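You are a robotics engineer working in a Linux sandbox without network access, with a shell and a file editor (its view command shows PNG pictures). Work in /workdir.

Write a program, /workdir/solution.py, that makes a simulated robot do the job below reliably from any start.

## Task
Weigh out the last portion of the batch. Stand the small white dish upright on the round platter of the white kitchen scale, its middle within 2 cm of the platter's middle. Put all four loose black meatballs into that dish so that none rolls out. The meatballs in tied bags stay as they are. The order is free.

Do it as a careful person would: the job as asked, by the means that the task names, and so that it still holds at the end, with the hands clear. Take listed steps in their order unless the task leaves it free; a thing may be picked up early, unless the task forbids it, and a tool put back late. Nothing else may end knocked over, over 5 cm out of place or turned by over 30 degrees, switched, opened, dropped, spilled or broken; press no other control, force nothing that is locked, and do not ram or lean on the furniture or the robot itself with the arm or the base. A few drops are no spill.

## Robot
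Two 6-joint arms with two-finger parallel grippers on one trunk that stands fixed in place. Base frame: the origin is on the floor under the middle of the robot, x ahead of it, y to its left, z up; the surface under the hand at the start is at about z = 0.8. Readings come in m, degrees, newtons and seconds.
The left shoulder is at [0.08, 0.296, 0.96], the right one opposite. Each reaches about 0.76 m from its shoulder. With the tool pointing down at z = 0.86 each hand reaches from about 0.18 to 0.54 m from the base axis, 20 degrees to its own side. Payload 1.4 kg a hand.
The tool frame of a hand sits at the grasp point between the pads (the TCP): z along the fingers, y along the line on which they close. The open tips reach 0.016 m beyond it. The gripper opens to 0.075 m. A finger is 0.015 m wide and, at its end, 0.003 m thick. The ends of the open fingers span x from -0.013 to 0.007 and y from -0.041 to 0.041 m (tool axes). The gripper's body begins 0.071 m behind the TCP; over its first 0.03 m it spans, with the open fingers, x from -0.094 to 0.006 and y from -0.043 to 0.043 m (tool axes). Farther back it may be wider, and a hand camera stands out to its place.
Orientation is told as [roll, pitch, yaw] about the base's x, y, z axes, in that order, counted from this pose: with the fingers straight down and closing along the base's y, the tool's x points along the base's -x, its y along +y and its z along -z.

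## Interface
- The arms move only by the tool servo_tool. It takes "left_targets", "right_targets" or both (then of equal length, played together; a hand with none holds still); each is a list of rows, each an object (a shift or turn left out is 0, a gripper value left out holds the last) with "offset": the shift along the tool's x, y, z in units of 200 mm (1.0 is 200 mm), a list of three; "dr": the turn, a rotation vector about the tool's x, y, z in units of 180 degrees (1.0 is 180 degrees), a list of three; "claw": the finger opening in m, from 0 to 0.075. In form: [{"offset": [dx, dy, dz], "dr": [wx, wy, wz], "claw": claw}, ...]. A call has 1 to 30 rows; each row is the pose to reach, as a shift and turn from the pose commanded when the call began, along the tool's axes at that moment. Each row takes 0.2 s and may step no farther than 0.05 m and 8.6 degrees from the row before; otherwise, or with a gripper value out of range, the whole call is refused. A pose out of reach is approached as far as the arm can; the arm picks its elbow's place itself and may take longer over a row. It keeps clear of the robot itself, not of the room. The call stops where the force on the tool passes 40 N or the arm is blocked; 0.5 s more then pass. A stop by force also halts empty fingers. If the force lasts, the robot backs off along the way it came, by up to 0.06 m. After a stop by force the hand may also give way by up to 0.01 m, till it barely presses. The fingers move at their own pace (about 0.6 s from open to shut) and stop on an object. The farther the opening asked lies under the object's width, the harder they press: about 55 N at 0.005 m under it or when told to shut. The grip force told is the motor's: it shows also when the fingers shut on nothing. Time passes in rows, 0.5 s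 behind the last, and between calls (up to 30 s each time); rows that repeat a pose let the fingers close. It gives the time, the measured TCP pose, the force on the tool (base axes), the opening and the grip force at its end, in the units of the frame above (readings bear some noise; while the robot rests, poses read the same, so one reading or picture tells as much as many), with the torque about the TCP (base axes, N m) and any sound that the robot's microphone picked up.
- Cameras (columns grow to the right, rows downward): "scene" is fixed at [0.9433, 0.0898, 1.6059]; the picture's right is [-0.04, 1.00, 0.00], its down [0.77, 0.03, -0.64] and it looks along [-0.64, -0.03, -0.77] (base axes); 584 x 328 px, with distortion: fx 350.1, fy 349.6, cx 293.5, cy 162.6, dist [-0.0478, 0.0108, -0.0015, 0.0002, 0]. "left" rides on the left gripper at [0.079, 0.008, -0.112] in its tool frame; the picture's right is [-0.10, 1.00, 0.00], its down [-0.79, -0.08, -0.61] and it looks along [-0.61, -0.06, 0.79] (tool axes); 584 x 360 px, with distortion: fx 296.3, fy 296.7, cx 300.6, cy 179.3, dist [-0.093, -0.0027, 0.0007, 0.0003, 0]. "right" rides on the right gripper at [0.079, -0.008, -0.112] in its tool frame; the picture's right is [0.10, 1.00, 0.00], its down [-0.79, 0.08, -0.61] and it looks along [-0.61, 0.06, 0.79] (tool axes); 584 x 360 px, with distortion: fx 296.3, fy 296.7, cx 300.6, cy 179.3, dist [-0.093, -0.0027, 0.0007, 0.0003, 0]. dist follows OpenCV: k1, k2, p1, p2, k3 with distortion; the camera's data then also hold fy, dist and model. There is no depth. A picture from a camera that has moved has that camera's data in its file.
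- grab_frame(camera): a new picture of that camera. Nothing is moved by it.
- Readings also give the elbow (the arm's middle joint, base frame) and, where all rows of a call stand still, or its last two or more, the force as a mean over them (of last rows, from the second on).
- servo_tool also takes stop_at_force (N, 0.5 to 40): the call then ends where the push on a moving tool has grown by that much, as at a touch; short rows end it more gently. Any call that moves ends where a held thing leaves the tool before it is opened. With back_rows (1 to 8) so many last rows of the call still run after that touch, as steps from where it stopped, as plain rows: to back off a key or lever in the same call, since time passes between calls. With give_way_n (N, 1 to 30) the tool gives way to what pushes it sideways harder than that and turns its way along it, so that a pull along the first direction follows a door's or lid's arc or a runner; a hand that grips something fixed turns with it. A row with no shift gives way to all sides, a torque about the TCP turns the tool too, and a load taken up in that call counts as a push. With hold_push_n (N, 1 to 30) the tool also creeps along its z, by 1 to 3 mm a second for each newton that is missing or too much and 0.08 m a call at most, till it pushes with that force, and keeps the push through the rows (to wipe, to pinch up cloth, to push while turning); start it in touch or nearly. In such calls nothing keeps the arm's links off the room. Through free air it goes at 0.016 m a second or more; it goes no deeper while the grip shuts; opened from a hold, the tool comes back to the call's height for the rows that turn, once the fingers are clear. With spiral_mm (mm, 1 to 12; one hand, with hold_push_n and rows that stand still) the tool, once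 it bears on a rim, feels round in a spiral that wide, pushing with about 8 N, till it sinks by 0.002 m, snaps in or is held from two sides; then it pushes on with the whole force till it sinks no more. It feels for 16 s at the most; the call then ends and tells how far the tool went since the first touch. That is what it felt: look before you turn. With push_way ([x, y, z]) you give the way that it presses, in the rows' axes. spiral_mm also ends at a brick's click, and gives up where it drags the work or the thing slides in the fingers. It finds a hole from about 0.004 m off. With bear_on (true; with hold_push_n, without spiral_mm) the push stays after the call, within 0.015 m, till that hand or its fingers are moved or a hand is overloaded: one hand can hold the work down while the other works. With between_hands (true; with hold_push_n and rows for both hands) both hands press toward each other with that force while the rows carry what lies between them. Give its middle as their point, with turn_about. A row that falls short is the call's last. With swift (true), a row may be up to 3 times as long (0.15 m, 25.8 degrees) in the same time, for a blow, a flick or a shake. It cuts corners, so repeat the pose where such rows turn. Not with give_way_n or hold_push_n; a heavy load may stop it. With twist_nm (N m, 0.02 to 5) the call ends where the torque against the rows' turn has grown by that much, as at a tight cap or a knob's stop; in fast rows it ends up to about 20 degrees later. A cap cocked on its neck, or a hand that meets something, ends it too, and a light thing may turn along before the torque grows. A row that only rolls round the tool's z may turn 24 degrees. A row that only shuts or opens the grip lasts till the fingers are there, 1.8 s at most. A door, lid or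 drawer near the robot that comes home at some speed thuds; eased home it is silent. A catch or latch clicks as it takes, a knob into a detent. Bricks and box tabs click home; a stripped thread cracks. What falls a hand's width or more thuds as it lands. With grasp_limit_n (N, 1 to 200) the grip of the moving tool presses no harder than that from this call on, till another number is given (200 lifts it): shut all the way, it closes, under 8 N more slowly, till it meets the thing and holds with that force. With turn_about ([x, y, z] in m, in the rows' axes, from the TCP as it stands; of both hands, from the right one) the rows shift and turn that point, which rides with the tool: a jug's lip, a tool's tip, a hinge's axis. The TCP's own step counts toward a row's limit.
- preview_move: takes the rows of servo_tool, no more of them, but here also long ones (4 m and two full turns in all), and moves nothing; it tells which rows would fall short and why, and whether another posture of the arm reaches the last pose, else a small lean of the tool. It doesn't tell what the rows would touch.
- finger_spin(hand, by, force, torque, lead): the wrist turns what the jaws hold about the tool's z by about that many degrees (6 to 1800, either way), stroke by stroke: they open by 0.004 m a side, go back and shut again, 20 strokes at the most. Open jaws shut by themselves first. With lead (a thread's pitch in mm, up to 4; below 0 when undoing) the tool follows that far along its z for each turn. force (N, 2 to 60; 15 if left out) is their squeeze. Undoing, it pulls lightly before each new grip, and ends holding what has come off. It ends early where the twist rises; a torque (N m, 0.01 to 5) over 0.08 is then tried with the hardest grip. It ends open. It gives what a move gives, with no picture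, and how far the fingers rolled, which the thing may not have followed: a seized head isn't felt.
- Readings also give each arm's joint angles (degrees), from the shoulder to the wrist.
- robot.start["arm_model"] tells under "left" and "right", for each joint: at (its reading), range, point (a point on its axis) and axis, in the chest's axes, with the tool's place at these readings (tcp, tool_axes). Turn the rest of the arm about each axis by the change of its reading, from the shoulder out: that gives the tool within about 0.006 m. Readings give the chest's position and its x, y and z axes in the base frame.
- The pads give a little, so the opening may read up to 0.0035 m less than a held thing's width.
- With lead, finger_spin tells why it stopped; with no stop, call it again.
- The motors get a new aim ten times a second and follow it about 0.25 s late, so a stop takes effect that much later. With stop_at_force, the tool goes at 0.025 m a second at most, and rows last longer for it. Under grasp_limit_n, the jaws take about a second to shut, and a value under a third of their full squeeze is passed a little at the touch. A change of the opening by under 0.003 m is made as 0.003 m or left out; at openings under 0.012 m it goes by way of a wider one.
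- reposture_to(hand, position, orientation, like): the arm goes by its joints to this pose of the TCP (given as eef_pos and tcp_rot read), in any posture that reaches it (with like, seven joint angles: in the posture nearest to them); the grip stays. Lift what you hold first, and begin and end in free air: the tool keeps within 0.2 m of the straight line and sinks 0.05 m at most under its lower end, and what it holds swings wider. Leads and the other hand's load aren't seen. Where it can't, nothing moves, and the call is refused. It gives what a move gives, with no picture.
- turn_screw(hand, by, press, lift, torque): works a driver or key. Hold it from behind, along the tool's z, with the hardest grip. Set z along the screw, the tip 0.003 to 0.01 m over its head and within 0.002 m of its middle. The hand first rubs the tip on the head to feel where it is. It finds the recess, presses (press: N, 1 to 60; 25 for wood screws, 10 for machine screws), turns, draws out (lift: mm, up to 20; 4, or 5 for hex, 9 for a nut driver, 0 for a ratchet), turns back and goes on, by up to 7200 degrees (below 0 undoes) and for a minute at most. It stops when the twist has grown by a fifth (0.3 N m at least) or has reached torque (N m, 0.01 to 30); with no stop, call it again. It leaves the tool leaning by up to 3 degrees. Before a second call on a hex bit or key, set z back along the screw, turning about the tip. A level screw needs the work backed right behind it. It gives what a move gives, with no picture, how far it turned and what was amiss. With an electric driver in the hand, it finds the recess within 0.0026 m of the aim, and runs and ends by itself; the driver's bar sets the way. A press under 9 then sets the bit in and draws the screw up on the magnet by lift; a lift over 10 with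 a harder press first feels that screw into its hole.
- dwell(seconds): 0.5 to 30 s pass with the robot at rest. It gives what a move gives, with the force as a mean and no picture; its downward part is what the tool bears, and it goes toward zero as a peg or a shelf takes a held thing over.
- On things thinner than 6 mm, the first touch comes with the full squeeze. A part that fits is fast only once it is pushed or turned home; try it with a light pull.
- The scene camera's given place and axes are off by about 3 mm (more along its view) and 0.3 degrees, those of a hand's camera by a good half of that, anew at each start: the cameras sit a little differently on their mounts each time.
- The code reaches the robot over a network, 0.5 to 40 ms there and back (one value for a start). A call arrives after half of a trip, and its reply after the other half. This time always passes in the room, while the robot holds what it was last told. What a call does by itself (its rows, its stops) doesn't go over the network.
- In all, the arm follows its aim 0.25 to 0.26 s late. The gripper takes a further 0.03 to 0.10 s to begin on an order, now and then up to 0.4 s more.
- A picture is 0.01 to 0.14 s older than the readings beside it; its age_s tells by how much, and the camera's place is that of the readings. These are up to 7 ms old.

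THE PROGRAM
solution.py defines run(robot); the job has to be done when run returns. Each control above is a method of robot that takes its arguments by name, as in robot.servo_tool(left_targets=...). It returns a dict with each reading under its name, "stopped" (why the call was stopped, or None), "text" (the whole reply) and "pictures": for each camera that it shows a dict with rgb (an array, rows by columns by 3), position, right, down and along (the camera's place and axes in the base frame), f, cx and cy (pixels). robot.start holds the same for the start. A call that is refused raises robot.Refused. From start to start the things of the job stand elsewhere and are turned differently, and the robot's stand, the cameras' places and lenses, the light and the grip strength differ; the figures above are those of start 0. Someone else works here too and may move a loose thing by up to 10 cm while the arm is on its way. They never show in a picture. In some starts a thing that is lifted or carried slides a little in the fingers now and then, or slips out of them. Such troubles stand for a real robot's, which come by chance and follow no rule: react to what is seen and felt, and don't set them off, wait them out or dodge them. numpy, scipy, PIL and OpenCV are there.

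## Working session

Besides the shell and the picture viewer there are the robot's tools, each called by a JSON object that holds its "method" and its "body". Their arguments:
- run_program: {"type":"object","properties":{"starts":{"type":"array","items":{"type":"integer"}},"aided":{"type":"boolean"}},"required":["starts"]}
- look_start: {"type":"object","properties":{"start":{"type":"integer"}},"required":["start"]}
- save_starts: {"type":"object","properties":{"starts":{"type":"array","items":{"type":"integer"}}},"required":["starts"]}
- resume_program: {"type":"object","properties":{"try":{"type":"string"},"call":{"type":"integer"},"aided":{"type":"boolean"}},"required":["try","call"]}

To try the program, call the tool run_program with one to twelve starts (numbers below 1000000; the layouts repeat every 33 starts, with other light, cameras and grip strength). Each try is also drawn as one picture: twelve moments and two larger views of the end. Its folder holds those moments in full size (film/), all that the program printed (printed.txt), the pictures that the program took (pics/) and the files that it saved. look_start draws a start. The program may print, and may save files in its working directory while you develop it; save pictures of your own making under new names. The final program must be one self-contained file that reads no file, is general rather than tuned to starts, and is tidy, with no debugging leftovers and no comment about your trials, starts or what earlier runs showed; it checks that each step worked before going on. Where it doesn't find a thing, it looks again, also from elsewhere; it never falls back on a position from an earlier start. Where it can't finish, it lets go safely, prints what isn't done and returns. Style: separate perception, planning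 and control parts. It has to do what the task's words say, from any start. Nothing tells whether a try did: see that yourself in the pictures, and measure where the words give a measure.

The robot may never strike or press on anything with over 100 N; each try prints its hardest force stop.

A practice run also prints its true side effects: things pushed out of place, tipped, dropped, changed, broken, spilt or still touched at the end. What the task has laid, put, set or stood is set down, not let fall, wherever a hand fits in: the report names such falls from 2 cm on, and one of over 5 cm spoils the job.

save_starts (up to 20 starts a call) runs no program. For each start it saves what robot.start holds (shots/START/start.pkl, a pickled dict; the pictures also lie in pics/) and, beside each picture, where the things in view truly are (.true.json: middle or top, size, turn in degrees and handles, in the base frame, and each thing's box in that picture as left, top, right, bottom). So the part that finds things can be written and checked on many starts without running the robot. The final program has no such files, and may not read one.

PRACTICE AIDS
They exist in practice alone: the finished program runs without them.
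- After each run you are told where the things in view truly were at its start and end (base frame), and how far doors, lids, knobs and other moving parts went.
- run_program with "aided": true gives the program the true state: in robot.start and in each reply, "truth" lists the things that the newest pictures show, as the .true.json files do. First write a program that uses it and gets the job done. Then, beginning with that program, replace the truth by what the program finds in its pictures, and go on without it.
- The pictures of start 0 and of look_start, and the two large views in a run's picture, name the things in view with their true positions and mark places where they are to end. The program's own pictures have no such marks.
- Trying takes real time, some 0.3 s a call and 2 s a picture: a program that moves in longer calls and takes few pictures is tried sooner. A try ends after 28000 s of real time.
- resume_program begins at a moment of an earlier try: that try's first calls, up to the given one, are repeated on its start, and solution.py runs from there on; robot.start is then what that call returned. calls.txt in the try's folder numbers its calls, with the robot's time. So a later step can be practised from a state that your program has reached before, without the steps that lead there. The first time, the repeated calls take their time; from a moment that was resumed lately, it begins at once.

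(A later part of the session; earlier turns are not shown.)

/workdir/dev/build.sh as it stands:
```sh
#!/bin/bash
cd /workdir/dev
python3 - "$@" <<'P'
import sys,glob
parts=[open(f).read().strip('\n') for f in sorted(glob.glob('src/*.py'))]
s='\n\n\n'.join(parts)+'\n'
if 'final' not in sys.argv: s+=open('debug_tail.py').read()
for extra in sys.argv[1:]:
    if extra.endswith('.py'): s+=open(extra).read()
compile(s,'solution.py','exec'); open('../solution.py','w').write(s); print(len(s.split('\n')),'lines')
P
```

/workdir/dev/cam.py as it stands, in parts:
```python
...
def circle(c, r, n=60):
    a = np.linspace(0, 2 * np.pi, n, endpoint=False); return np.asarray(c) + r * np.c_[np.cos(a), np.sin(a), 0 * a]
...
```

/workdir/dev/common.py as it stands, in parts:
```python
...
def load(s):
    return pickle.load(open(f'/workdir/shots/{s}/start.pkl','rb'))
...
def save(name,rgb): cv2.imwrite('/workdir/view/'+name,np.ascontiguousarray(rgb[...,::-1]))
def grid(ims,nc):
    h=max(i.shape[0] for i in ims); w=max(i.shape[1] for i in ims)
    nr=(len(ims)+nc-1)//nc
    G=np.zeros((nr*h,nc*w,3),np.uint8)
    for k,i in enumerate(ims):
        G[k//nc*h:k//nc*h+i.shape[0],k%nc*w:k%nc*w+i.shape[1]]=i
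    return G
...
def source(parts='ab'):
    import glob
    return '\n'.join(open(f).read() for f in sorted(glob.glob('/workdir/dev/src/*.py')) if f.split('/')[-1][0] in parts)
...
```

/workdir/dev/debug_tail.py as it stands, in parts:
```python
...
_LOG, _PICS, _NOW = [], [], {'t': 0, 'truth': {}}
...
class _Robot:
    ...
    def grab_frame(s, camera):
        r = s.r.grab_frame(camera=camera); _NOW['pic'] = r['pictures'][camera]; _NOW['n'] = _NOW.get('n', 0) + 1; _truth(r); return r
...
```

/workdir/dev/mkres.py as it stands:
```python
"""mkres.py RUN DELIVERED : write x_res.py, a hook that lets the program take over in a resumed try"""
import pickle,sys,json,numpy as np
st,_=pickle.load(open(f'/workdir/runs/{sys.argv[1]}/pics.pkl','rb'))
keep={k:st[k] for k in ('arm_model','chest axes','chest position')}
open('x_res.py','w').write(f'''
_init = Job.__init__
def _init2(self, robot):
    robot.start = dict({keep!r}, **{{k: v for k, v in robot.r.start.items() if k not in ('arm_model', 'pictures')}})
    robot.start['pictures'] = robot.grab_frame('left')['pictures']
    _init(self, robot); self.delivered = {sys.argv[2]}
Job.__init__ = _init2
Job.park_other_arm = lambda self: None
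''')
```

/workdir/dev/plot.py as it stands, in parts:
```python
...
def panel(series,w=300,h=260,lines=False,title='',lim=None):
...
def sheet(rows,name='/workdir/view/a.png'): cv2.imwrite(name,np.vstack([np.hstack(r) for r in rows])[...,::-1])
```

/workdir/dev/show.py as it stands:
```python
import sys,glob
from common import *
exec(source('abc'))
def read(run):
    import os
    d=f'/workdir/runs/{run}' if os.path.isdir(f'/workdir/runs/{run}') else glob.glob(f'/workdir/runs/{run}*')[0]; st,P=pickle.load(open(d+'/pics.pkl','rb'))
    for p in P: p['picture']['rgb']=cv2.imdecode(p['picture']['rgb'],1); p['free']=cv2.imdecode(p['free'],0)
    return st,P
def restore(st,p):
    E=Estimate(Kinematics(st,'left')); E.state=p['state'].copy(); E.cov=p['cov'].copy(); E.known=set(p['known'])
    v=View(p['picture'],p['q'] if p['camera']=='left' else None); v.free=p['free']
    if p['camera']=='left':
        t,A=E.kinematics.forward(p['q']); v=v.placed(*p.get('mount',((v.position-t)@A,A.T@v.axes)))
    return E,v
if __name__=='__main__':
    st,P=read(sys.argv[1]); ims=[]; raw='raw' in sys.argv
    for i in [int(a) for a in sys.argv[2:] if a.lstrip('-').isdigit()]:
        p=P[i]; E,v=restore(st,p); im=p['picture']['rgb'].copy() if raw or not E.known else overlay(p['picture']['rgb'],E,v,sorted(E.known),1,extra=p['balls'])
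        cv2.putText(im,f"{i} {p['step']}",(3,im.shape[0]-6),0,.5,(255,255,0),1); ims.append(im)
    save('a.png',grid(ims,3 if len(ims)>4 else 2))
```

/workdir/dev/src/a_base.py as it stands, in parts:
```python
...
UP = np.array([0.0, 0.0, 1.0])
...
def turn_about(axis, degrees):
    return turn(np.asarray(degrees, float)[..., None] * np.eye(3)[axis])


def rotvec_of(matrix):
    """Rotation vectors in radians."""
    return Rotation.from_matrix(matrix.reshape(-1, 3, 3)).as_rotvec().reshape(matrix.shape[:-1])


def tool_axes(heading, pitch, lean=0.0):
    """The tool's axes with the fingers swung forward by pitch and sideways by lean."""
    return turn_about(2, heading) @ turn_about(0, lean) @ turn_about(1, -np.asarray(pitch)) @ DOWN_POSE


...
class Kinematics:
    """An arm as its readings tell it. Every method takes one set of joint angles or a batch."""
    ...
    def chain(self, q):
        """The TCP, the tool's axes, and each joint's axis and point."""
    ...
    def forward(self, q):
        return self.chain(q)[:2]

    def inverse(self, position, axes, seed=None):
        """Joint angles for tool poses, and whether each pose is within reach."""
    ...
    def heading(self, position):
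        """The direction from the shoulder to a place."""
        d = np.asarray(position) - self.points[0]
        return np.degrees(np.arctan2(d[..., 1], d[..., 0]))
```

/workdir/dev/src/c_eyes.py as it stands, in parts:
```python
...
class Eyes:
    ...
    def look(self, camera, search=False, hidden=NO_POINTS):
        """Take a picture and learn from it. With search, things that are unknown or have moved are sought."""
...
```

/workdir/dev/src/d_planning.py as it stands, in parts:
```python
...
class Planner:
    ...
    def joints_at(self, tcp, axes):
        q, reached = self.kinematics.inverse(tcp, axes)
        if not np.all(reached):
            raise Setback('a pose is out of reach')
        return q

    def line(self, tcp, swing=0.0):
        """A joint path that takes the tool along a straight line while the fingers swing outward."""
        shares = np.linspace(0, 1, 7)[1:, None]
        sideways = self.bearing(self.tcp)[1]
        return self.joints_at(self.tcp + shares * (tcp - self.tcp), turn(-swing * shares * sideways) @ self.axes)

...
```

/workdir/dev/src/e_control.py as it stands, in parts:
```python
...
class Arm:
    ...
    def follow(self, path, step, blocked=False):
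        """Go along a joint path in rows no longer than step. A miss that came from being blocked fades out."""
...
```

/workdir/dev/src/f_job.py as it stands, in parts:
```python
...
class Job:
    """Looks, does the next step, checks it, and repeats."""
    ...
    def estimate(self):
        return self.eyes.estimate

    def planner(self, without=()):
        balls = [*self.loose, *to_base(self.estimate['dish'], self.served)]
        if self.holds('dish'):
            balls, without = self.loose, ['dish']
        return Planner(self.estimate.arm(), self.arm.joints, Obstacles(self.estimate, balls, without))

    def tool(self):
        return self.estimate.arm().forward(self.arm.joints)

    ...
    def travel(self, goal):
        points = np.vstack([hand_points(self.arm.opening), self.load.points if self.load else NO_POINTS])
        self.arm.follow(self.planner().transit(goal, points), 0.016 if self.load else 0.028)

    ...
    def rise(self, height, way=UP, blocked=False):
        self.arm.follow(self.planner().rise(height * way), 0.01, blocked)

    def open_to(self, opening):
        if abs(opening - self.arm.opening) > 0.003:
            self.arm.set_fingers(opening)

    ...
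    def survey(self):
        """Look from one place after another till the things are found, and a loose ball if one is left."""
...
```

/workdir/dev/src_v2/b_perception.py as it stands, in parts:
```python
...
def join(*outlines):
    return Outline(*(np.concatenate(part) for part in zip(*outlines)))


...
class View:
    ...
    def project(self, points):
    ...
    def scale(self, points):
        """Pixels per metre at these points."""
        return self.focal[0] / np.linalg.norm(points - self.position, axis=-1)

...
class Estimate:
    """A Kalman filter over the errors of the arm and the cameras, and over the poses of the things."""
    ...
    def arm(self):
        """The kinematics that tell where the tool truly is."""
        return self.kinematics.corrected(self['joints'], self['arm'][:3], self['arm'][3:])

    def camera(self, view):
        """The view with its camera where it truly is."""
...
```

```bash
cd /workdir/dev; tail -22 ../runs/090_start29/dbg.txt | cut -c1-175; python3 show.py 090_start29 28 29 26 30; cat t_serve.py | head -40
```

```text
 244.3   PINCHED True 0.0237 dq [ 0.   0.4  0.4 -0.4  0.1  0. ]
 246.2   move left [536.1 229.1 880.5] miss [1.1 1.  5.5] F [1.4, -1.0, 0.9] open 0.0237 sq 1.1 sag [ 0.2 -0.1  1.1 -0.6 -0.2 -0. ]
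 246.2 == serve_ball call 195
 246.2   spot [-19.9  -2.4  35.9] held [-2.2 -0.   5.6]
 246.2   plan serve_ball at [459.1 -82.1 839. ] off [-23.4  -2.3  40.8] tilt 17 lean -12 open 33 room 3.7 q [43. 55. 46. 61. 94. 63.]
 253.1   move left [436.1 -85.2 949.3] miss [ 2.6 -2.7  9.8] F [5.9, -4.6, 2.2] open 0.0237 sq 0.8 sag [-0.  -0.5  2.9 -1.1  0.   0.2]
 253.1 LOOK #28 left arm [-1.5  3.7 -2.9] 0.6deg d[0.3, -0.6, 0.0] d0.91 t0.77 
 255.2   move left [438.6 -87.5 898.5] miss [-2.3  2.2 -8.6] F [5.7, -4.9, 1.0] open 0.0237 sq 1.3 sag [-0.  -0.7  0.5 -0.4  0.   0.1]
 255.2 LOOK #29 left arm [ 0.1 -0.4 -0.1] 0.2deg d[-0.3, -0.1, 0.0] d0.98 
 256.7   move left [440.9 -88.4 894.2] miss [-1.7  2.2  0.4] F [-4.8, 4.9, -1.2] open 0.0237 sq 0.8 sag [ 0.   0.5 -1.   0.2 -0.   0. ]
 257.8   move left [446.7 -92.4 885.7] miss [ 2.6 -1.1  0.7] F [-4.1, 3.6, -1.0] open 0.0237 sq 1.1 sag [ 0.1 -0.7  1.4 -0.7  0.   0.1]
 257.8   LANDED [ 2.6 -1.1  0.7] ang 0.4 F [-4.1, 3.6, -1.0]
 258.8   claw 0.033 -> 0.0327 grip 0.0
 261.1   move left [435.9 -87.1 931.1] miss [-1.1  0.5  1.8] F [1.8, -1.3, 0.0] open 0.0327 sq 0.0 sag [ 0.1 -0.5  1.2 -0.7  0.3  0.3]
 261.1 == survey call 203
 263.8   move left [ 367.3  145.3 1026.2] miss [-1.5 -0.1  1. ] F [-2.2, 0.5, -2.2] open 0.0327 sq 0.2 sag [-0.   0.1  0.1 -0.3  0.1 -0.1]
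 265.3   claw 0.075 -> 0.0748 grip 0.0
 265.3 LOOK #30 scene arm [-0.1  0.1 -0.1] 0.1deg d[-0.3, 1.0, 0.0] d1.00 s0.81 t0.64 
 265.3 LOOK #31 left arm [ 0.2 -1.5  2.6] 0.3deg d[0.6, -1.6, 0.1] f0.27 / d0.95 s0.88 t0.85 
 265.3   balls tray []
 265.3   in dish [[4, -20], [-4, 18], [18, 0], [-20, -6]]
 265.3 real 513 s, cpu 25 s
import sys,time
from common import *
exec(source('abcd'))
np.set_printoptions(precision=1,suppress=True,linewidth=190)
st=load(0); K=Kinematics(st,'left')
for pl in ([.465,-.03],[.515,-.08],[.565,-.08]):
    E=Estimate(K); pl=np.array([*pl,TABLE+PLATTER_HEIGHT]); E.place('scale',standing(*pl[:2])); E.place('dish',standing(*pl))
    h=K.heading(pl); print('platter',pl,h)
    for az in range(0,360,45):
        row=[]
        spot=lambda a: pl+0.02*np.array([np.cos(np.radians(h+a)),np.sin(np.radians(h+a)),0])+.021*UP
        for others in ([],[90,180,270]):
          for drop in (.008,.012,.015):
            P=Planner(K,K.HOME,Obstacles(E,[spot(az+o) for o in others]))
            axes,costs=P.orientations(pl,range(-90,91,15),range(0,51,6),(-24,-12,0,12,24))
            off=spot(az)+drop*UP-pl-axes@BALL_GRIP; ret=0.045*unit(UP-1.5*axes[:,:,2])
            c,g=P.choose(pl,off,axes,ret,costs*.2,.031,.01,-.01)
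            room=P.obstacles.room((pl+g.offset)[None],g.axes[None],hand_points(g.opening))[0]
            row.append('%4.1f t%2.0f l%3.0f'%(room*1e3,np.degrees(np.arccos(-g.axes[2,2])),np.degrees(np.arcsin(g.axes[2,1]))))
        print('%3d'%az,' | '.join(row))
```

View /workdir/view/a.png

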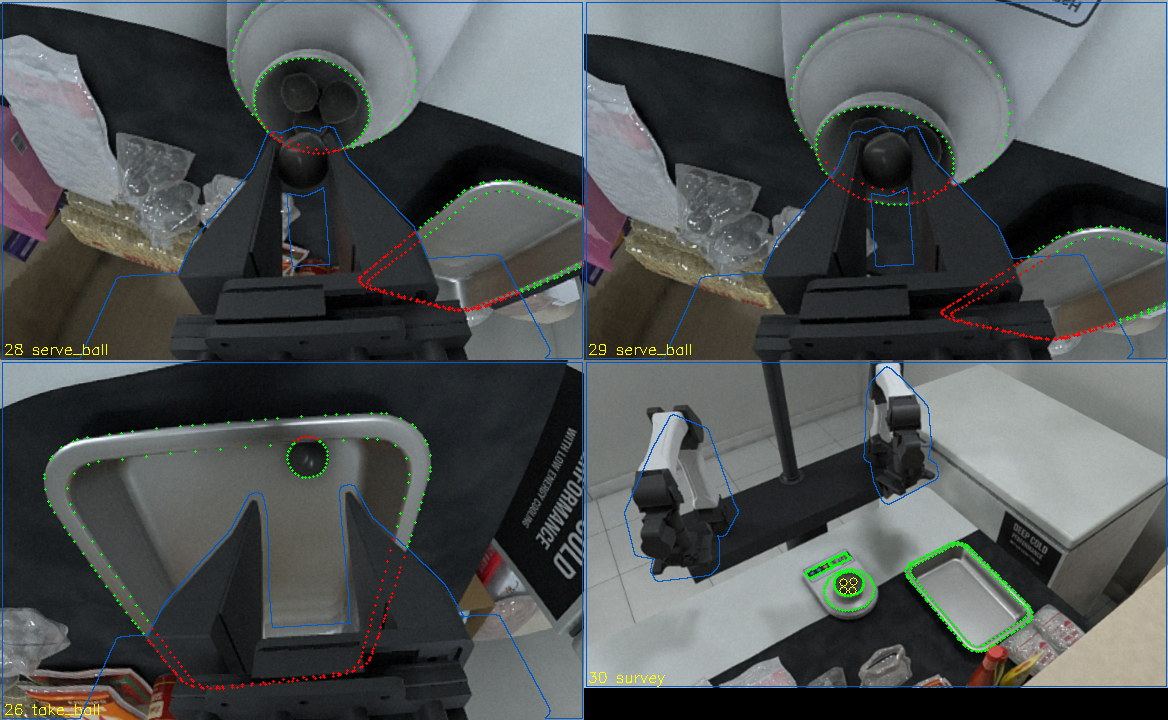

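```bash
cd /workdir/dev; python3 mkres.py 090_start26 4; cat > x_t.py <<'E'

_IDS={(.029,.026):1,(.029,.023):2,(.028,.024):3,(.027,.025):4}
def _order(self):
    self.arm.robot.grab_frame('scene')
    B = {_IDS[tuple(b['size'][:2])]: np.array(b['centre']) for b in _NOW['truth'].get('black meatball', [])}
    return B
def _run2(self):
    self.survey(); self.eyes.look('scene'); B = _order(self); c = np.array(_NOW['truth']['dip dish'][0]['centre'])
    self.open_to(0.004)
    for k in (1, 3):
        d = self.estimate['dish'][:3]; axes = tool_axes(-45, 15)
        top = lambda: self.estimate['dish'][:3] + (B[k] - c) * [1, 1, 0] + 0.034 * UP - axes @ [0, 0, 0.016]
        self.travel(self.planner().joints_at(top() + 0.04 * UP, axes)); self.eyes.look('left')
        self.arm.follow(self.planner().line(top() + 0.018 * UP), 0.008); self.eyes.look('left')
        out = []
        for h in (12, 9, 6, 3, 0, -3, -6):
            self.arm.follow(self.planner().line(top() + h * 1e-3 * UP), 0.002)
            N = _order(self); out.append('%.0f:%s,%.0f' % ((self.tool()[0] - top())[2] * 1e3, ''.join(map(str, N)), np.linalg.norm(N.get(k, B[k]) - B[k]) * 1e3))
        self.rise(0.06, blocked=True); print('ball', k, out, list(_order(self)))
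Job.run = _run2
E
./build.sh x_res.py x_t.py; tail -3 ../runs/090_start26/calls.txt
```

```text
1481 lines
224 284.7 s servo_tool
225 284.7 s grab_frame
226 284.8 s grab_frame
```

{"method": "resume_program", "body": {"try": "runs/090_start26", "call": 224, "aided": true}}

```text
start 26: the program crashed; ended at 289 s after 7 calls; force stops 0; side effects: none; picture: runs/096_start26/film.png
truly, at the start (base frame, m): dip dish middle [0.275, 0.204, 0.815], turned 10.0 degrees; scale platter middle [0.465, -0.03, 0.834], turned -90.0 degrees; black meatball middle [0.546, 0.22, 0.814], turned -14.0 degrees; black meatball middle [0.575, 0.165, 0.814], turned -173.0 degrees; black meatball middle [0.539, 0.279, 0.814], turned 145.0 degrees; black meatball middle [0.588, 0.276, 0.815], turned -56.0 degrees; light key middle [0.349, -0.086, 0.828], slid to -0.0 (shut 0.0, open 0.001); zip bag of flour middle [0.543, -0.48, 0.828], turned -76.0 degrees; tare key middle [0.349, -0.064, 0.828], slid to -0.0 (shut 0.0, open 0.001); zip bag of flour middle [0.551, -0.486, 0.82], turned -83.0 degrees; zip bag of flour middle [0.559, -0.492, 0.812], turned -93.0 degrees; power key middle [0.349, -0.042, 0.828], slid to -0.0 (shut 0.0, open 0.001); zip bag of flour middle [0.567, -0.496, 0.804], turned -86.0 degrees; kitchen scale middle [0.43, -0.03, 0.816], turned -90.0 degrees; tied meatball bag middle [0.662, -0.217, 0.839], turned -90.0 degrees; pack of plastic bags middle [0.669, -0.363, 0.811], turned -92.0 degrees
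truly, at the end (base frame, m): dip dish middle [0.465, -0.03, 0.853], turned 28.0 degrees; scale platter middle [0.465, -0.03, 0.834], turned -90.0 degrees; black meatball middle [0.455, -0.046, 0.859], turned -132.0 degrees; black meatball middle [0.452, -0.018, 0.859], turned -105.0 degrees; black meatball middle [0.476, -0.012, 0.86], turned 132.0 degrees; black meatball middle [0.486, -0.037, 0.859], turned -60.0 degrees; power key middle [0.349, -0.042, 0.828], slid to -0.0 (shut 0.0, open 0.001); kitchen scale middle [0.43, -0.03, 0.816], turned -90.0 degrees; tare key middle [0.349, -0.064, 0.828], slid to -0.0 (shut 0.0, open 0.001); light key middle [0.349, -0.086, 0.828], slid to -0.0 (shut 0.0, open 0.001); zip bag of flour middle [0.543, -0.48, 0.828], turned -76.0 degrees; zip bag of flour middle [0.551, -0.486, 0.82], turned -83.0 degrees; zip bag of flour middle [0.559, -0.492, 0.812], turned -93.0 degrees; steel tray middle [0.659, 0.23, 0.824], turned -93.0 degrees; zip bag of flour middle [0.567, -0.496, 0.804], turned -86.0 degrees; pack of plastic bags middle [0.669, -0.363, 0.811], turned -92.0 degrees
truly, parts that move: light key slides from 0 (shut) to 1 (open) mm: -0 at the start, -0 to -0 on the way, -0 at the end; tare key slides from 0 (shut) to 1 (open) mm: -0 at the start, -0 to -0 on the way, -0 at the end; power key slides from 0 (shut) to 1 (open) mm: -0 at the start, -0 to -0 on the way, -0 at the end
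Traceback (most recent call last):
  File "solution.py", line 1445, in run
    _run(_Robot(robot))
    ~~~~^^^^^^^^^^^^^^^
  File "solution.py", line 1366, in run
    Job(robot).run()
    ~~~~~~~~~~~~~~^^
  File "solution.py", line 1473, in _run2
    self.travel(self.planner().joints_at(top() + 0.04 * UP, axes)); self.eyes.look('left')
                ~~~~~~~~~~~~~~~~~~~~~~~~^^^^^^^^^^^^^^^^^^^^^^^^^
  File "solution.py", line 915, in joints_at
    raise Setback('a pose is out of reach')
<run_path>.Setback: a pose is out of reach
```

```bash
cd /workdir/dev; sed -i 's/tool_axes(-45, 15)/tool_axes(-42, 30)/; s/top() + 0.04 \* UP/top() + 0.03 * UP/' x_t.py; python3 - <<'E'
from common import *
exec(source('abcd'))
K=Kinematics(load(26),'left')
for p in (20,25,30):
    A=tool_axes(-42,p); print([K.inverse(np.array([*xy,0.872+h])-A@[0,0,.016],A)[1] for xy in ((.455,-.046),(.476,-.012)) for h in (0.03,0.045,-.006)])
E
./build.sh x_res.py x_t.py
```

```text
[np.True_, np.True_, np.True_, np.True_, np.True_, np.True_]
[np.True_, np.True_, np.True_, np.True_, np.True_, np.True_]
[np.True_, np.True_, np.True_, np.True_, np.True_, np.True_]
1481 lines
```

{"method": "resume_program", "body": {"try": "runs/090_start26", "call": 224, "aided": true}}

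```text
start 26: the program ran to its end; ended at 324 s after 47 calls; force stops 0; side effects: none; picture: runs/097_start26/film.png
truly, at the start (base frame, m): dip dish middle [0.275, 0.204, 0.815], turned 10.0 degrees; scale platter middle [0.465, -0.03, 0.834], turned -90.0 degrees; black meatball middle [0.546, 0.22, 0.814], turned -14.0 degrees; black meatball middle [0.575, 0.165, 0.814], turned -173.0 degrees; black meatball middle [0.539, 0.279, 0.814], turned 145.0 degrees; black meatball middle [0.588, 0.276, 0.815], turned -56.0 degrees; light key middle [0.349, -0.086, 0.828], slid to -0.0 (shut 0.0, open 0.001); zip bag of flour middle [0.543, -0.48, 0.828], turned -76.0 degrees; tare key middle [0.349, -0.064, 0.828], slid to -0.0 (shut 0.0, open 0.001); zip bag of flour middle [0.551, -0.486, 0.82], turned -83.0 degrees; zip bag of flour middle [0.559, -0.492, 0.812], turned -93.0 degrees; power key middle [0.349, -0.042, 0.828], slid to -0.0 (shut 0.0, open 0.001); zip bag of flour middle [0.567, -0.496, 0.804], turned -86.0 degrees; kitchen scale middle [0.43, -0.03, 0.816], turned -90.0 degrees; tied meatball bag middle [0.662, -0.217, 0.839], turned -90.0 degrees; pack of plastic bags middle [0.669, -0.363, 0.811], turned -92.0 degrees
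truly, at the end (base frame, m): dip dish middle [0.466, -0.03, 0.853], turned 28.0 degrees; scale platter middle [0.465, -0.03, 0.834], turned -90.0 degrees; black meatball middle [0.455, -0.047, 0.859], turned -132.0 degrees; black meatball middle [0.452, -0.018, 0.859], turned -105.0 degrees; black meatball middle [0.477, -0.012, 0.86], turned 131.0 degrees; black meatball middle [0.486, -0.038, 0.859], turned -61.0 degrees; kitchen scale middle [0.43, -0.03, 0.816], turned -90.0 degrees; power key middle [0.349, -0.042, 0.828], slid to -0.0 (shut 0.0, open 0.001); tare key middle [0.349, -0.064, 0.828], slid to -0.0 (shut 0.0, open 0.001); light key middle [0.349, -0.086, 0.828], slid to -0.0 (shut 0.0, open 0.001); open plastic bag middle [0.703, -0.08, 0.833]; tied meatball bag middle [0.662, -0.217, 0.839], turned -90.0 degrees; steel tray middle [0.659, 0.23, 0.824], turned -93.0 degrees; zip bag of flour middle [0.543, -0.48, 0.828], turned -76.0 degrees; zip bag of flour middle [0.551, -0.486, 0.82], turned -83.0 degrees; tied meatball bag middle [0.734, -0.216, 0.835], turned -93.0 degrees
truly, parts that move: light key slides from 0 (shut) to 1 (open) mm: -0 at the start, -0 to -0 on the way, -0 at the end; tare key slides from 0 (shut) to 1 (open) mm: -0 at the start, -0 to -0 on the way, -0 at the end; power key slides from 0 (shut) to 1 (open) mm: -0 at the start, -0 to -0 on the way, -0 at the end
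ball 1 ['13:1234,0', '7:1234,0', '7:1234,0', '4:1234,0', '4:1234,0', '0:3241,1', '-0:3241,1'] [3, 2, 4, 1]
ball 3 ['10:3241,0', '11:3241,0', '8:3241,0', '4:3241,0', '0:1234,0', '-1:1234,1', '-2:1234,2'] [1, 2, 3, 4]
```

```bash
cd /workdir/dev; cat t_balls.py; python3 - <<'E'
from show import *
for r in ('045_start16','045_start18'):
    st,P=read(r); print(r,len(P))
    for i,p in enumerate(P):
        if p['step']=='survey' and i<60: print(i,p['camera'],[np.round(np.array(b['centre'])*1e3).astype(int).tolist() for b in p['truth'].get('black meatball',[]) if b['centre'][2]<.85],end='; ')
    print()
E
grep -n "SETBACK\|PINCHED" ../runs/045_start16/dbg.txt | head; grep -n "SETBACK\|PINCHED" ../runs/045_start18/dbg.txt | head
```

```text
import sys,time
from common import *
exec(source('abc'))
np.set_printoptions(precision=2,suppress=True,linewidth=190)
R=[];H=[];crops=[]
for s,tag,pic,q,x,cov in pickle.load(open('prep.pkl','rb')):
    st=load(s); T=things(s); E=Estimate(Kinematics(st,'left')); E.state=x; E.known={'tray','scale','dish'}; v=View(pic,q); cam=E.camera(v)
    if q is not None: cover_hand(cam,*E.arm().forward(q),.075)
    off=E['tray'][:2]-T['tray'][:2]-[.001,.001]; B=find_balls(E,cam,resting_spots(E,'tray'),.12); got={}
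    for c,sc in B:
        d=c[:2]-off-T['balls'][:,:2]; k=np.linalg.norm(d,axis=1).argmin(); ok=np.linalg.norm(d[k])<.009
        core=np.median(sample(cam.light,cam.project(ball_outlines(cam,c[None],.007))))
        R.append((q is None,ok,sc,core-np.percentile(cam.light,90),share_in_sight(E,cam,c[None])[0],*d[k]*1e3,s))
        if ok: got[k]=sc
    if q is not None:
        vis=share_in_sight(E,cam,T['balls']+np.r_[off,0]); H+=[(vis[k],got.get(k,0)) for k in range(4)]
    if q is None and len(sys.argv)>1:
        vis=share_in_sight(E,cam,T['balls']+np.r_[off,0])
        print(s,' '.join('%.2f/%.2f'%(got.get(k,0),vis[k]) for k in range(4)),'false',[round(float(r[2]),2) for r in R if r[0] and r[-1]==s and not r[1]],end=' |' if s%2==0 else '\n')
R=np.array(R,float); print()
for sc in(1,0):
  for ok in(1,0):
    X=R[(R[:,0]==sc)&(R[:,1]==ok)]
    if len(X): print('scene' if sc else 'hand',ok,len(X),'score',np.percentile(X[:,2],[0,5,50,95,100]),'dark',np.percentile(X[:,3],[0,5,50,95,100]),'err',X[:,5:7].mean(0),X[:,5:7].std(0))
H=np.array(H)
for lo,hi in((.3,.5),(.5,.7),(.7,.9),(.9,1.1)): print(lo,hi,np.sort(H[(H[:,0]>=lo)&(H[:,0]<hi),1])[:14])
045_start16 93
0 scene [[546, 170, 814], [575, 115, 814], [539, 229, 814], [588, 226, 815]]; 1 left [[546, 170, 814], [575, 115, 814], [539, 229, 814], [588, 226, 815]]; 6 scene [[546, 170, 814], [575, 115, 814], [539, 229, 814], [588, 226, 815]]; 7 left [[546, 170, 814], [575, 115, 814], [539, 229, 814], [588, 226, 815]]; 12 scene [[546, 170, 814], [539, 229, 814], [588, 226, 815]]; 13 left [[546, 170, 814], [539, 229, 814], [588, 226, 815]]; 18 scene [[546, 170, 814], [539, 229, 814]]; 19 left [[546, 170, 814], [539, 229, 814]]; 22 scene [[519, 53, 812], [539, 229, 814]]; 23 left [[519, 53, 812], [539, 229, 814]]; 28 scene [[519, 53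, 812]]; 29 left [[519, 53, 812]]; 34 scene [[519, 53, 812]]; 35 left [[519, 53, 812]]; 38 scene [[519, 53, 812]]; 39 left [[519, 53, 812]]; 44 scene [[519, 53, 812]]; 45 left [[519, 53, 812]]; 48 scene [[519, 53, 812]]; 49 left [[519, 53, 812]]; 52 scene [[519, 53, 812]]; 53 left [[519, 53, 812]]; 57 scene [[519, 53, 812]]; 58 left [[519, 53, 812]]; 
045_start18 75
0 scene [[596, 170, 814], [625, 115, 814], [589, 229, 814], [638, 226, 815]]; 1 left [[596, 170, 814], [625, 115, 814], [589, 229, 814], [638, 226, 815]]; 6 scene [[596, 170, 814], [625, 115, 814], [589, 229, 814], [638, 226, 815]]; 7 left [[596, 170, 814], [625, 115, 814], [589, 229, 814], [638, 226, 815]]; 12 scene [[596, 170, 814], [624, 115, 814], [589, 229, 814]]; 13 left [[596, 170, 814], [624, 115, 814], [589, 229, 814]]; 18 scene [[624, 115, 814], [589, 229, 814]]; 19 left [[624, 115, 814], [589, 229, 814]]; 22 scene [[402, 173, 811], [589, 229, 814]]; 23 left [[401, 173, 811], [589, 229, 814]]; 28 scene [[401, 172, 811]]; 29 left [[401, 172, 811]]; 32 scene [[401, 172, 811]]; 33 left [[401, 172, 811]]; 36 scene [[401, 172, 811]]; 37 left [[401, 172, 811]]; 41 scene [[401, 172, 811]]; 42 left [[401, 172, 811]]; 45 scene [[401, 172, 811]]; 46 left [[401, 172, 811]]; 49 scene [[401, 172, 811]]; 50 left [[401, 172, 811]]; 51 scene [[401, 172, 811]]; 52 left [[401, 172, 811]]; 53 scene [[401, 172, 811]]; 54 left [[401, 172, 811]]; 55 scene [[401, 172, 811]]; 56 left [[401, 172, 811]]; 57 scene [[401, 172, 811]]; 58 left [[401, 172, 811]]; 59 scene [[401, 172, 811]]; 
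133: 135.5 SETBACK stopped in row 10 (left hand): the held thing left the tool; the commanded pose is now the measured one < move_ball serve_ball hover travel follow send
195: 218.5 SETBACK no meatball is in the fingers < move_ball take_ball check_ball_in_hand
221: 257.2 SETBACK no meatball is in the fingers < move_ball take_ball check_ball_in_hand
244: 279.0 SETBACK the ball is not where it was < move_ball take_ball reach_for confirm
269: 314.9 SETBACK no meatball is in the fingers < move_ball take_ball check_ball_in_hand
295: 352.0 SETBACK no meatball is in the fingers < move_ball take_ball check_ball_in_hand
323: 391.6 SETBACK no meatball is in the fingers < move_ball take_ball check_ball_in_hand
341: 413.7 SETBACK the ball is not where it was < move_ball take_ball reach_for confirm
363: 432.1 SETBACK the ball is not where it was < move_ball take_ball reach_for confirm
385: 450.7 SETBACK the ball is not where it was < move_ball take_ball reach_for confirm
125: 132.8 SETBACK stopped in row 1 (left hand): the held thing left the tool; the commanded pose is now the measured one < move_ball take_ball shut send
186: 210.2 SETBACK no meatball is in the fingers < move_ball take_ball check_ball_in_hand
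212: 248.7 SETBACK no meatball is in the fingers < move_ball take_ball check_ball_in_hand
239: 285.5 SETBACK no meatball is in the fingers < move_ball take_ball check_ball_in_hand
265: 323.2 SETBACK no meatball is in the fingers < move_ball take_ball check_ball_in_hand
291: 358.9 SETBACK no meatball is in the fingers < move_ball take_ball check_ball_in_hand
304: 365.9 SETBACK no room or reach to take a meatball < move_ball take_ball reach_for <lambda> take_ball best_of
315: 372.2 SETBACK no room or reach to take a meatball < move_ball take_ball reach_for <lambda> take_ball best_of
326: 378.5 SETBACK no room or reach to take a meatball < move_ball take_ball reach_for <lambda> take_ball best_of
337: 385.0 SETBACK no room or reach to take a meatball < move_ball take_ball reach_for <lambda> take_ball best_of
```

```bash
cd /workdir/dev; python3 - <<'E'
from show import *
ims=[]
for r,idx in (('045_start16',(28,29)),('045_start18',(28,29))):
    st,P=read(r)
    for i in idx:
        p=P[i]; E,v=restore(st,p); cam=E.camera(v); im=p['picture']['rgb'].copy()
        off=E['scale'][:3]-np.array([*p['truth'].get('scale platter',[{'centre':E['scale']}])[0]['centre'][:2],.8]); 
        for b in p['truth']['black meatball']:
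            if b['centre'][2]<.85:
                c=np.array(b['centre'])+off; cv2.circle(im,tuple(cam.project(c).round().astype(int).tolist()),int(cam.scale(c)*.03),(255,0,0),1)
        ims.append(im)
save('a.png',grid(ims,2))
E
```

```text
(no output)
```

View /workdir/view/a.png

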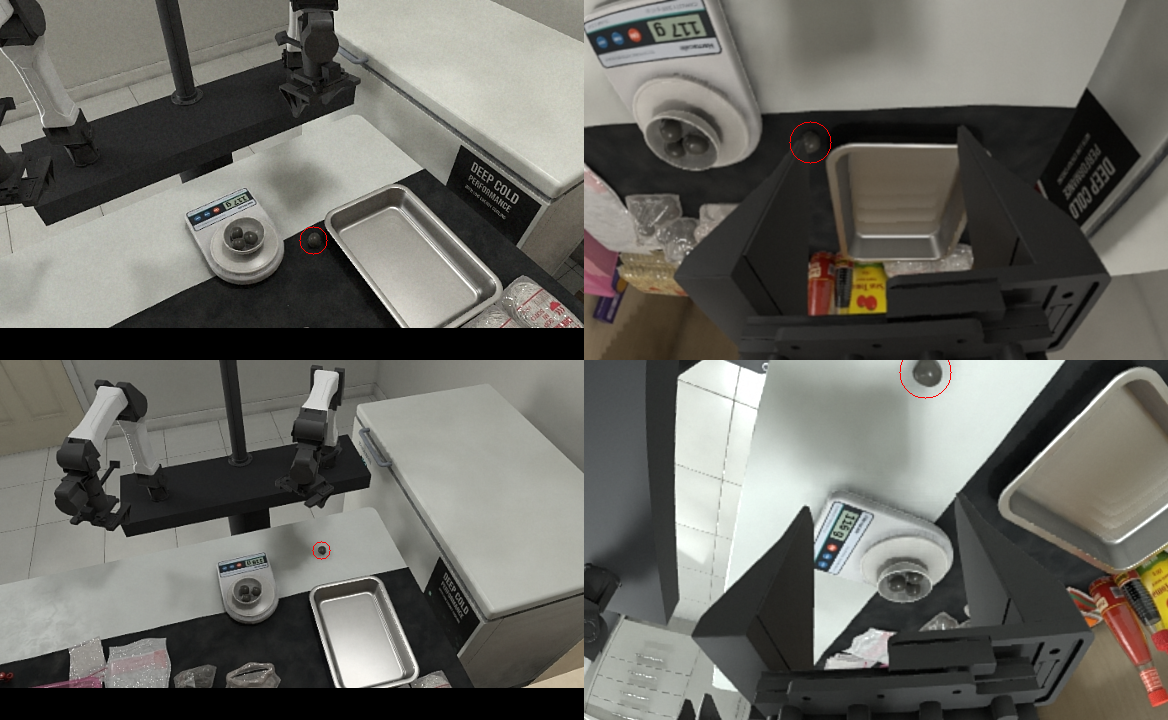

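```bash
cd /workdir/runs; grep -B14 -A3 "SETBACK" 090_start31/dbg.txt | grep -v "claw\|settled" | cut -c1-190; echo; grep -B12 -A16 "SETBACK" 090_start30/dbg.txt | grep -v "settled" | cut -c1-190
```

```text
   2.8   move right [ 270.5 -401.3 1001.8] miss [ 0.5 -1.3  1.8] F [4.6, -0.7, 1.7] open 0.0751 sq 0.1 sag [ 0.1  0.5  0.1  0.3 -0.1  0.1]
   2.8 == survey call 1
   4.7   move left [ 360.8  148.9 1020.3] miss [-0.9 -0.3 -2.1] F [-4.8, 2.0, -2.7] open 0.0751 sq 0.1 sag [-0.1 -0.3 -0.1 -0.2  0.1 -0. ]
   4.7 LOOK #0 scene arm [0. 0. 0.] 0.0deg d[380.3, 208.1, 800.0] d0.95 s0.78 t0.90 
   4.7 LOOK #1 left arm [-2.4 -8.5  3.5] 4.9deg d[-1.0, 0.3, -0.3] f0.91 / d0.82 s0.88 t0.92 
   4.7   balls tray [[545, 170, 815], [587, 226, 814], [574, 113, 814], [539, 228, 814]]
   4.7   in dish []
   4.7 == take_dish call 4
   4.7   plan take_dish at [379.2 208.4 799.7] off [-19.4 -37.1  35.9] tilt 10 lean 10 open 28 room 19.0 q [26. 33. 98. 55. 99.  1.]
  10.2   move left [356.5 172.4 895. ] miss [-0.8  1.4  0.2] F [-4.6, 2.0, -0.3] open 0.0275 sq 0.0 sag [ 0.1  0.1 -0.3  0.1 -0.  -0. ]
  10.2 LOOK #2 left arm [-0.2  0.2 -0.8] 0.2deg  d0.15 s0.89 / s0.89 MISSED {'dish'}
  10.2 LOOK #3 scene arm [-0.2 -0.1  0. ] 0.0deg  d0.04 s0.78 t0.90 / s0.78 t0.90 MISSED {'dish'}
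  10.2 SETBACK the dish is not where it was < move_dish take_dish reach_for confirm
  10.2 == recover call 8
  11.9   move left [354.5 174.5 904.5] miss [-2.   2.  -0.4] F [3.1, -0.7, -1.7] open 0.0275 sq 0.1 sag [ 0.2  0.1 -0.3 -0.2  0.1  0.1]
  11.9 == survey call 9
--
  47.0 LOOK #10 scene arm [-0.2 -0.1  0. ] 0.0deg d[1.3, 0.9, -0.0] d0.94 s0.76 t0.90 
  47.0 LOOK #11 left arm [-1.8  0.1  2.4] 0.9deg d[0.3, -0.4, 0.2] f0.59 / d0.88 s0.84 t0.76 
  47.0   balls tray [[546, 170, 814], [587, 226, 815], [574, 115, 814], [539, 228, 814]]
  47.0   in dish []
  47.0 == take_ball call 37
  47.0   plan take_ball at [586.9 226.4 814.5] off [-4.1  3.1  7.7] tilt 21 lean 0 open 44 room 6.9 q [  6.  66.  38.  62.  78. -30.]
  52.1   move left [574.6 244.7 890.8] miss [ 5.5 -1.8  8.6] F [5.1, -0.7, 3.9] open 0.0437 sq 0.0 sag [-0.1 -1.6  4.8 -2.4 -0.1 -0.4]
  52.1 LOOK #12 left arm [ 9.  -1.9  6.4] 1.1deg d[2.0, -0.8, 0.3] b[-3.9, 1.5, -0.4] b1.00 d1.00 t0.41 
  52.1   plan take_ball at [583.  227.9 814.1] off [-3.7  2.9  7.9] tilt 18 lean 0 open 44 room 6.8 q [  6.  65.  41.  63.  80. -31.]
  53.5   move left [554.3 249.2 868.6] miss [-5.4  1.5 -8. ] F [1.3, 0.4, -3.3] open 0.0437 sq 0.0 sag [ 0.   0.1 -0.8  0.4  0.  -0.1]
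  55.4   move left [566.3 240.1 839.5] miss [-2.5 -0.9 -1.3] F [-11.5, 1.2, 0.5] open 0.0437 sq 0.1 sag [-0.1 -0.1  0.  -0.4  0.1  0.1]
  55.4 LOOK #13 left arm [ 0.3  4.1 -2.3] 0.6deg d[1.9, -0.2, 0.1] b0.12 d0.69 t0.46 / d0.73 t0.46 MISSED {'ball'}
  55.4 LOOK #14 scene arm [-0.   0.1 -0. ] 0.0deg d[-2.5, 1.4, 0.2] d0.93 s0.75 t0.86 
  55.4 SETBACK the ball is not where it was < move_ball take_ball reach_for confirm
  55.4 == recover call 44
  58.1   move left [561.6 239.6 883.1] miss [ -4.8  -0.5 -11.4] F [12.2, -0.6, 0.6] open 0.0437 sq 0.1 sag [-0.1 -3.5  4.2 -3.4  0.1  0.3]
  58.1 == survey call 45

 309.8   PINCHED True 0.0234 dq [ 0.1  0.   0.5 -0.7 -0.1  0. ]
 312.2   move left [533.7 277.  876.8] miss [-1.1  1.2  1.4] F [1.5, -0.4, -1.1] open 0.0234 sq 1.4 sag [ 0.6  1.2 -0.7  0.4  0.8  0.5]
 312.2 == serve_ball call 244
 312.2   spot [-12.3 -15.7  40.2] held [-2.7  0.   7.1]
 312.2   plan serve_ball at [468.1 -37.7 838.9] off [-15.2 -16.9  47.2] tilt 12 lean -12 open 32 room 5.7 q [36. 52. 52. 66. 88. 91.]
 318.7   move left [445.3 -38.9 953. ] miss [-2.9  3.8 10.4] F [0.6, -0.9, -2.7] open 0.0234 sq 1.0 sag [ 0.3  3.3 -3.8  1.7  0.4  0.6]
 318.7 LOOK #35 left arm [-0.1  0.3 -2.1] 0.6deg d[-0.0, 1.3, 0.0] d1.00 s0.66 
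 321.1   move left [451.5 -43.4 915.5] miss [0.4 0.7 6.8] F [-0.2, 0.4, 1.4] open 0.0234 sq 1.2 sag [ 0.3  3.9 -4.6  2.8  0.3  0.6]
 321.1 LOOK #36 left arm [-0.4  0.2  0.5] 0.2deg d[0.0, 0.5, 0.0] d0.88 s0.66 
 323.0   move left [454.  -46.3 902.3] miss [ 1.5 -1.7  7.7] F [-0.6, 0.4, 3.0] open 0.0234 sq 1.6 sag [ 0.2  3.7 -3.   1.9  0.3  0.5]
 323.0   LANDED [ 0.5 -1.  16.7] ang 4.2 F [-0.6, 0.4, 3.0]
 323.0 SETBACK the meatball does not get into the dish < move_ball serve_ball
 323.0 == recover call 249
 324.5   move left [452.4 -42.2 919.2] miss [-1.7  4.2  7. ] F [1.1, -1.4, -0.5] open 0.0234 sq 1.7 sag [ 0.3  2.3 -2.7  1.3  0.1  0.4]
 324.5 == put_back call 250
 324.5   plan take_ball at [540.9 277.1 816.4] off [-3.4  0.1  8.6] tilt 9 lean 0 open 44 room 8.3 q [ 2. 57. 54. 62. 89.  4.]
 329.9   move left [526.9 280.  895. ] miss [1.1 2.9 9. ] F [-2.5, -0.3, 0.1] open 0.0234 sq 1.2 sag [ 0.5  1.6 -0.8  0.6  0.6  0.4]
 332.0   move left [531.9 277.2 852. ] miss [0.7 0.4 3.3] F [-1.6, 1.5, 1.2] open 0.0234 sq 1.4 sag [ 0.5  2.1 -1.7  1.4  0.8  0.8]
 333.4   move left [533.7 276.3 834.2] miss [ 0.3 -0.4 -0.4] F [-2.9, 0.6, 1.5] open 0.0234 sq 1.4 sag [ 0.4  1.5 -1.   0.8  0.7  0.6]
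 334.5   move left [536.4 277.  826.9] miss [1.6 0.4 1.1] F [-0.4, 0.0, 3.0] open 0.0234 sq 1.3 sag [ 0.4  1.4 -0.5  0.7  0.6  0.6]
 334.5   LANDED [1.5 0.4 1.1] ang 2.5 F [-0.4, 0.0, 3.0]
 335.5   claw 0.044 -> 0.0445 grip 0.0
 338.0   move left [535.8 280.6 903.2] miss [-1.   3.5  2.3] F [-1.5, -0.6, -2.2] open 0.0445 sq 0.0 sag [ 0.6  1.5 -2.2  1.3  0.7  0.6]
 338.0 == survey call 256
 340.8   move left [ 342.9  157.9 1028.1] miss [-1.8  4.6  6.7] F [3.5, -0.4, 2.7] open 0.0445 sq 0.0 sag [ 0.7  2.3 -1.2  0.8  0.3  0.9]
 341.8   claw 0.075 -> 0.0751 grip 0.0
 341.8 LOOK #37 scene arm [-0.1 -0.1 -0.1] 0.0deg d[-1.1, -0.5, 0.0] d0.77 s0.75 t0.85 
 341.8 LOOK #38 left arm [-0.4 -1.3  1.5] 0.5deg d[1.4, -1.5, 0.1] f0.41 / d0.82 s0.87 t0.78 
```

```bash
cd /workdir/dev; cat plot.py | head -30; cat > t_flop.py <<'E'
from show import *
import glob
import matplotlib; matplotlib.use('Agg'); import matplotlib.pyplot as plt
E
python3 -c "import matplotlib; print(matplotlib.__version__)"
```

```text
import numpy as np, cv2
COL=[(200,0,0),(0,140,0),(0,0,220),(200,120,0),(160,0,160),(0,150,150)]
def panel(series,w=300,h=260,lines=False,title='',lim=None):
    im=np.full((h,w,3),255,np.uint8); X=np.concatenate([s[0] for s in series]); Y=np.concatenate([s[1] for s in series])
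    x0,x1,y0,y1=lim or (X.min(),X.max(),Y.min(),Y.max()); f=lambda x,y:(int(25+(x-x0)/(x1-x0+1e-9)*(w-35)),int(h-20-(y-y0)/(y1-y0+1e-9)*(h-35)))
    def ticks(a,b):
        st=10**np.floor(np.log10((b-a+1e-9)/2.5)); st*=[k for k in (1,2,5,10) if (b-a)/(st*k)<9][0]; return np.arange(np.ceil(a/st)*st,b,st)
    for x in ticks(x0,x1): cv2.line(im,f(x,y0),f(x,y1),(150,)*3 if abs(x)<1e-9 else (225,)*3); cv2.putText(im,'%g'%round(x,4),(f(x,y0)[0]-8,h-5),0,.33,(0,0,0))
    for y in ticks(y0,y1): cv2.line(im,f(x0,y),f(x1,y),(150,)*3 if abs(y)<1e-9 else (225,)*3); cv2.putText(im,'%g'%round(y,4),(0,f(x0,y)[1]+3),0,.33,(0,0,0))
    for i,(x,y) in enumerate(series):
        p=[f(a,b) for a,b in zip(x,y)]
        for q in p: cv2.circle(im,q,2,COL[i%6],-1)
        if lines: cv2.polylines(im,[np.array(p)],False,COL[i%6])
    cv2.putText(im,title,(30,11),0,.4,(0,0,0)); return im
def sheet(rows,name='/workdir/view/a.png'): cv2.imwrite(name,np.vstack([np.hstack(r) for r in rows])[...,::-1])Traceback (most recent call last):
  File "<string>", line 1, in <module>
    import matplotlib; print(matplotlib.__version__)
    ^^^^^^^^^^^^^^^^^
ModuleNotFoundError: No module named 'matplotlib'
```

```bash
cd /workdir/dev; cat > t_flop.py <<'E'
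from show import *
from plot import *
import glob,pickle
pan=[]
for r in sys.argv[1:]:
    st,P=pickle.load(open(f'/workdir/runs/{r}/pics.pkl','rb')); K=Kinematics(st,'left'); S=[[],[],[]]
    for p in P:
        if p['camera']!='left': continue
        E=Estimate(K); E.state=p['state']; q=p['q']
        t,A,ax,_=K.chain(q); t2,B=E.arm().forward(q)
        w=np.degrees(rotvec_of(B@A.T)); out=turn_about(2,K.heading(t))[:,0]
        pitch=np.degrees(np.arctan2(A[:,2]@out,-A[2,2])); side=np.cross(out,UP)
        S[{'survey':0,'take_ball':1}.get(p['step'],2)].append((pitch,w@side))
    pan.append(panel([np.array(s).T for s in S if s],w=300,h=230,title=r,lim=(-15,55,-10,10)))
while len(pan)%4: pan.append(pan[0]*0)
sheet([pan[i:i+4] for i in range(0,len(pan),4)])
E
python3 t_flop.py 057_start32 070_start32 090_start31 057_start31 045_start17 090_start26 090_start27 090_start28 090_start29 090_start30 070_start7 070_start25 052_start16 052_start23 052_start24 033_start1
```

```text
(no output)
```

View /workdir/view/a.png

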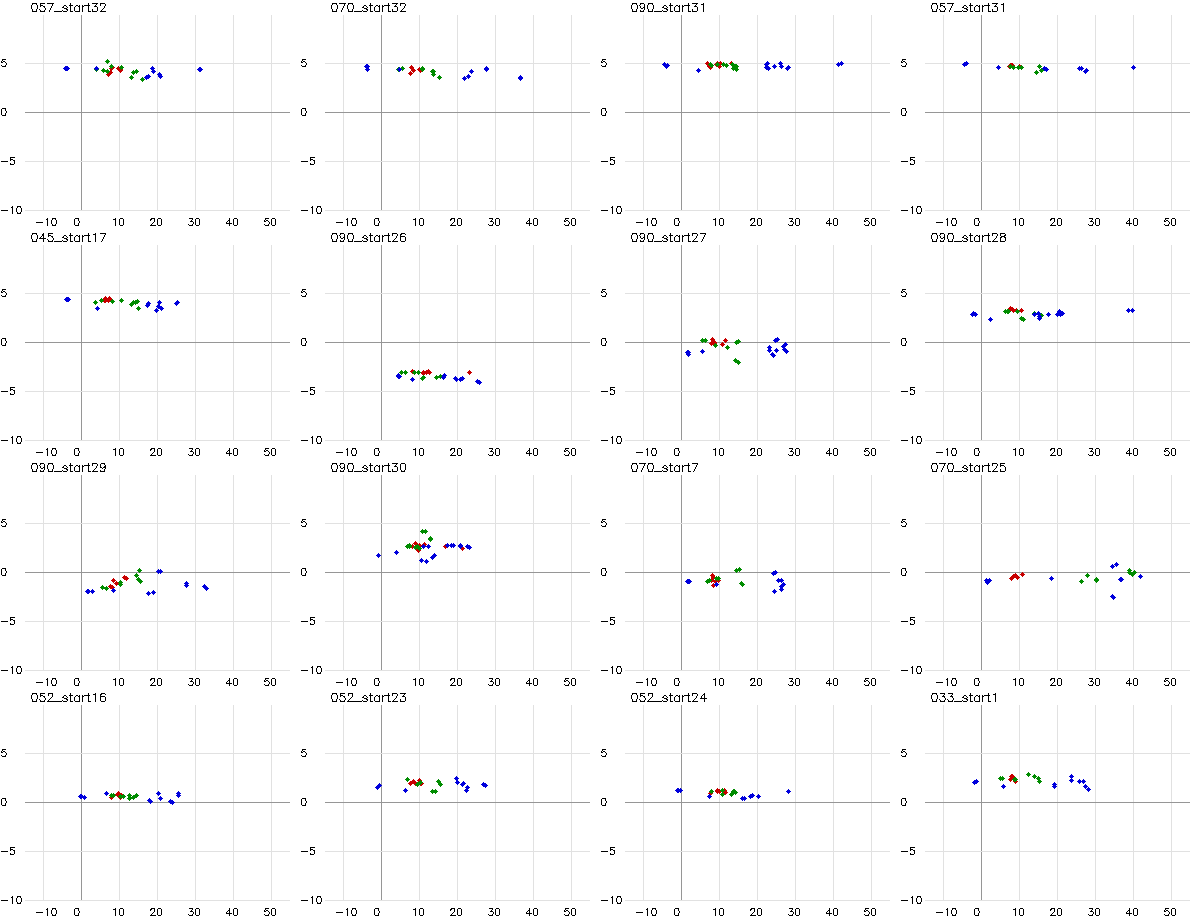

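```bash
cd /workdir/dev; python3 - <<'E'
from show import *
import glob
np.set_printoptions(precision=1,suppress=True,linewidth=190)
for d in sorted(glob.glob('/workdir/runs/0[5-9]*')):
    try: st,P=pickle.load(open(d+'/pics.pkl','rb'))
    except Exception: continue
    if 'arm_model' not in st: continue
    K=Kinematics(st,'left'); 
    for i,p in enumerate(P):
        if p['camera']!='left' or 'mount' not in p: continue
        t,A=K.forward(p['q']); pic=p['picture']; ax=np.array([pic[k] for k in ('right','down','along')]).T
        dp=(np.array(pic['position'])-(t+A@p['mount'][0]))*1e3; dr=np.degrees(rotvec_of(ax@(A@p['mount'][1]).T))
        if np.linalg.norm(dp)>2.5 or np.linalg.norm(dr)>.8 or (d.endswith('090_start31') and i in (12,13)) or (d.endswith('057_start32') and i in (20,21,31)): print(d[-11:],i,p['step'],'dp',dp,'dr',dr,'q',p['q'],'age',pic.get('age_s'))
E
python3 show.py 090_start31 11 12 13 14
```

```text
057_start32 14 take_ball dp [-1.6  1.  -1.9] dr [0.1 0.3 0.1] q [  9.2  61.3  36.4  72.6  57.8 -67.9] age 0.042
057_start32 20 take_ball dp [-0.2 -0.  -0.3] dr [ 0.  -0.1 -0.1] q [14.7 59.8 35.  77.3 90.  -1.2] age 0.044
057_start32 21 take_ball dp [-0.5 -0.   0.2] dr [ 0.   0.  -0.1] q [14.8 60.8 43.6 68.7 90.2 -2. ] age 0.029
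057_start32 31 take_ball dp [0.3 0.3 0.4] dr [-0.1 -0.4  0.1] q [14.7 60.4 34.2 78.5 89.8 -1.7] age 0.046
090_start31 12 take_ball dp [ 0.8  0.1 -0.3] dr [-0.1  0.   0.1] q [  4.6  59.   36.1  70.9  77.5 -31.1] age 0.033
090_start31 13 take_ball dp [0.5 0.4 0.1] dr [-0.  0.  0.] q [  6.1  63.2  39.4  68.1  80.2 -31.4] age 0.045
```

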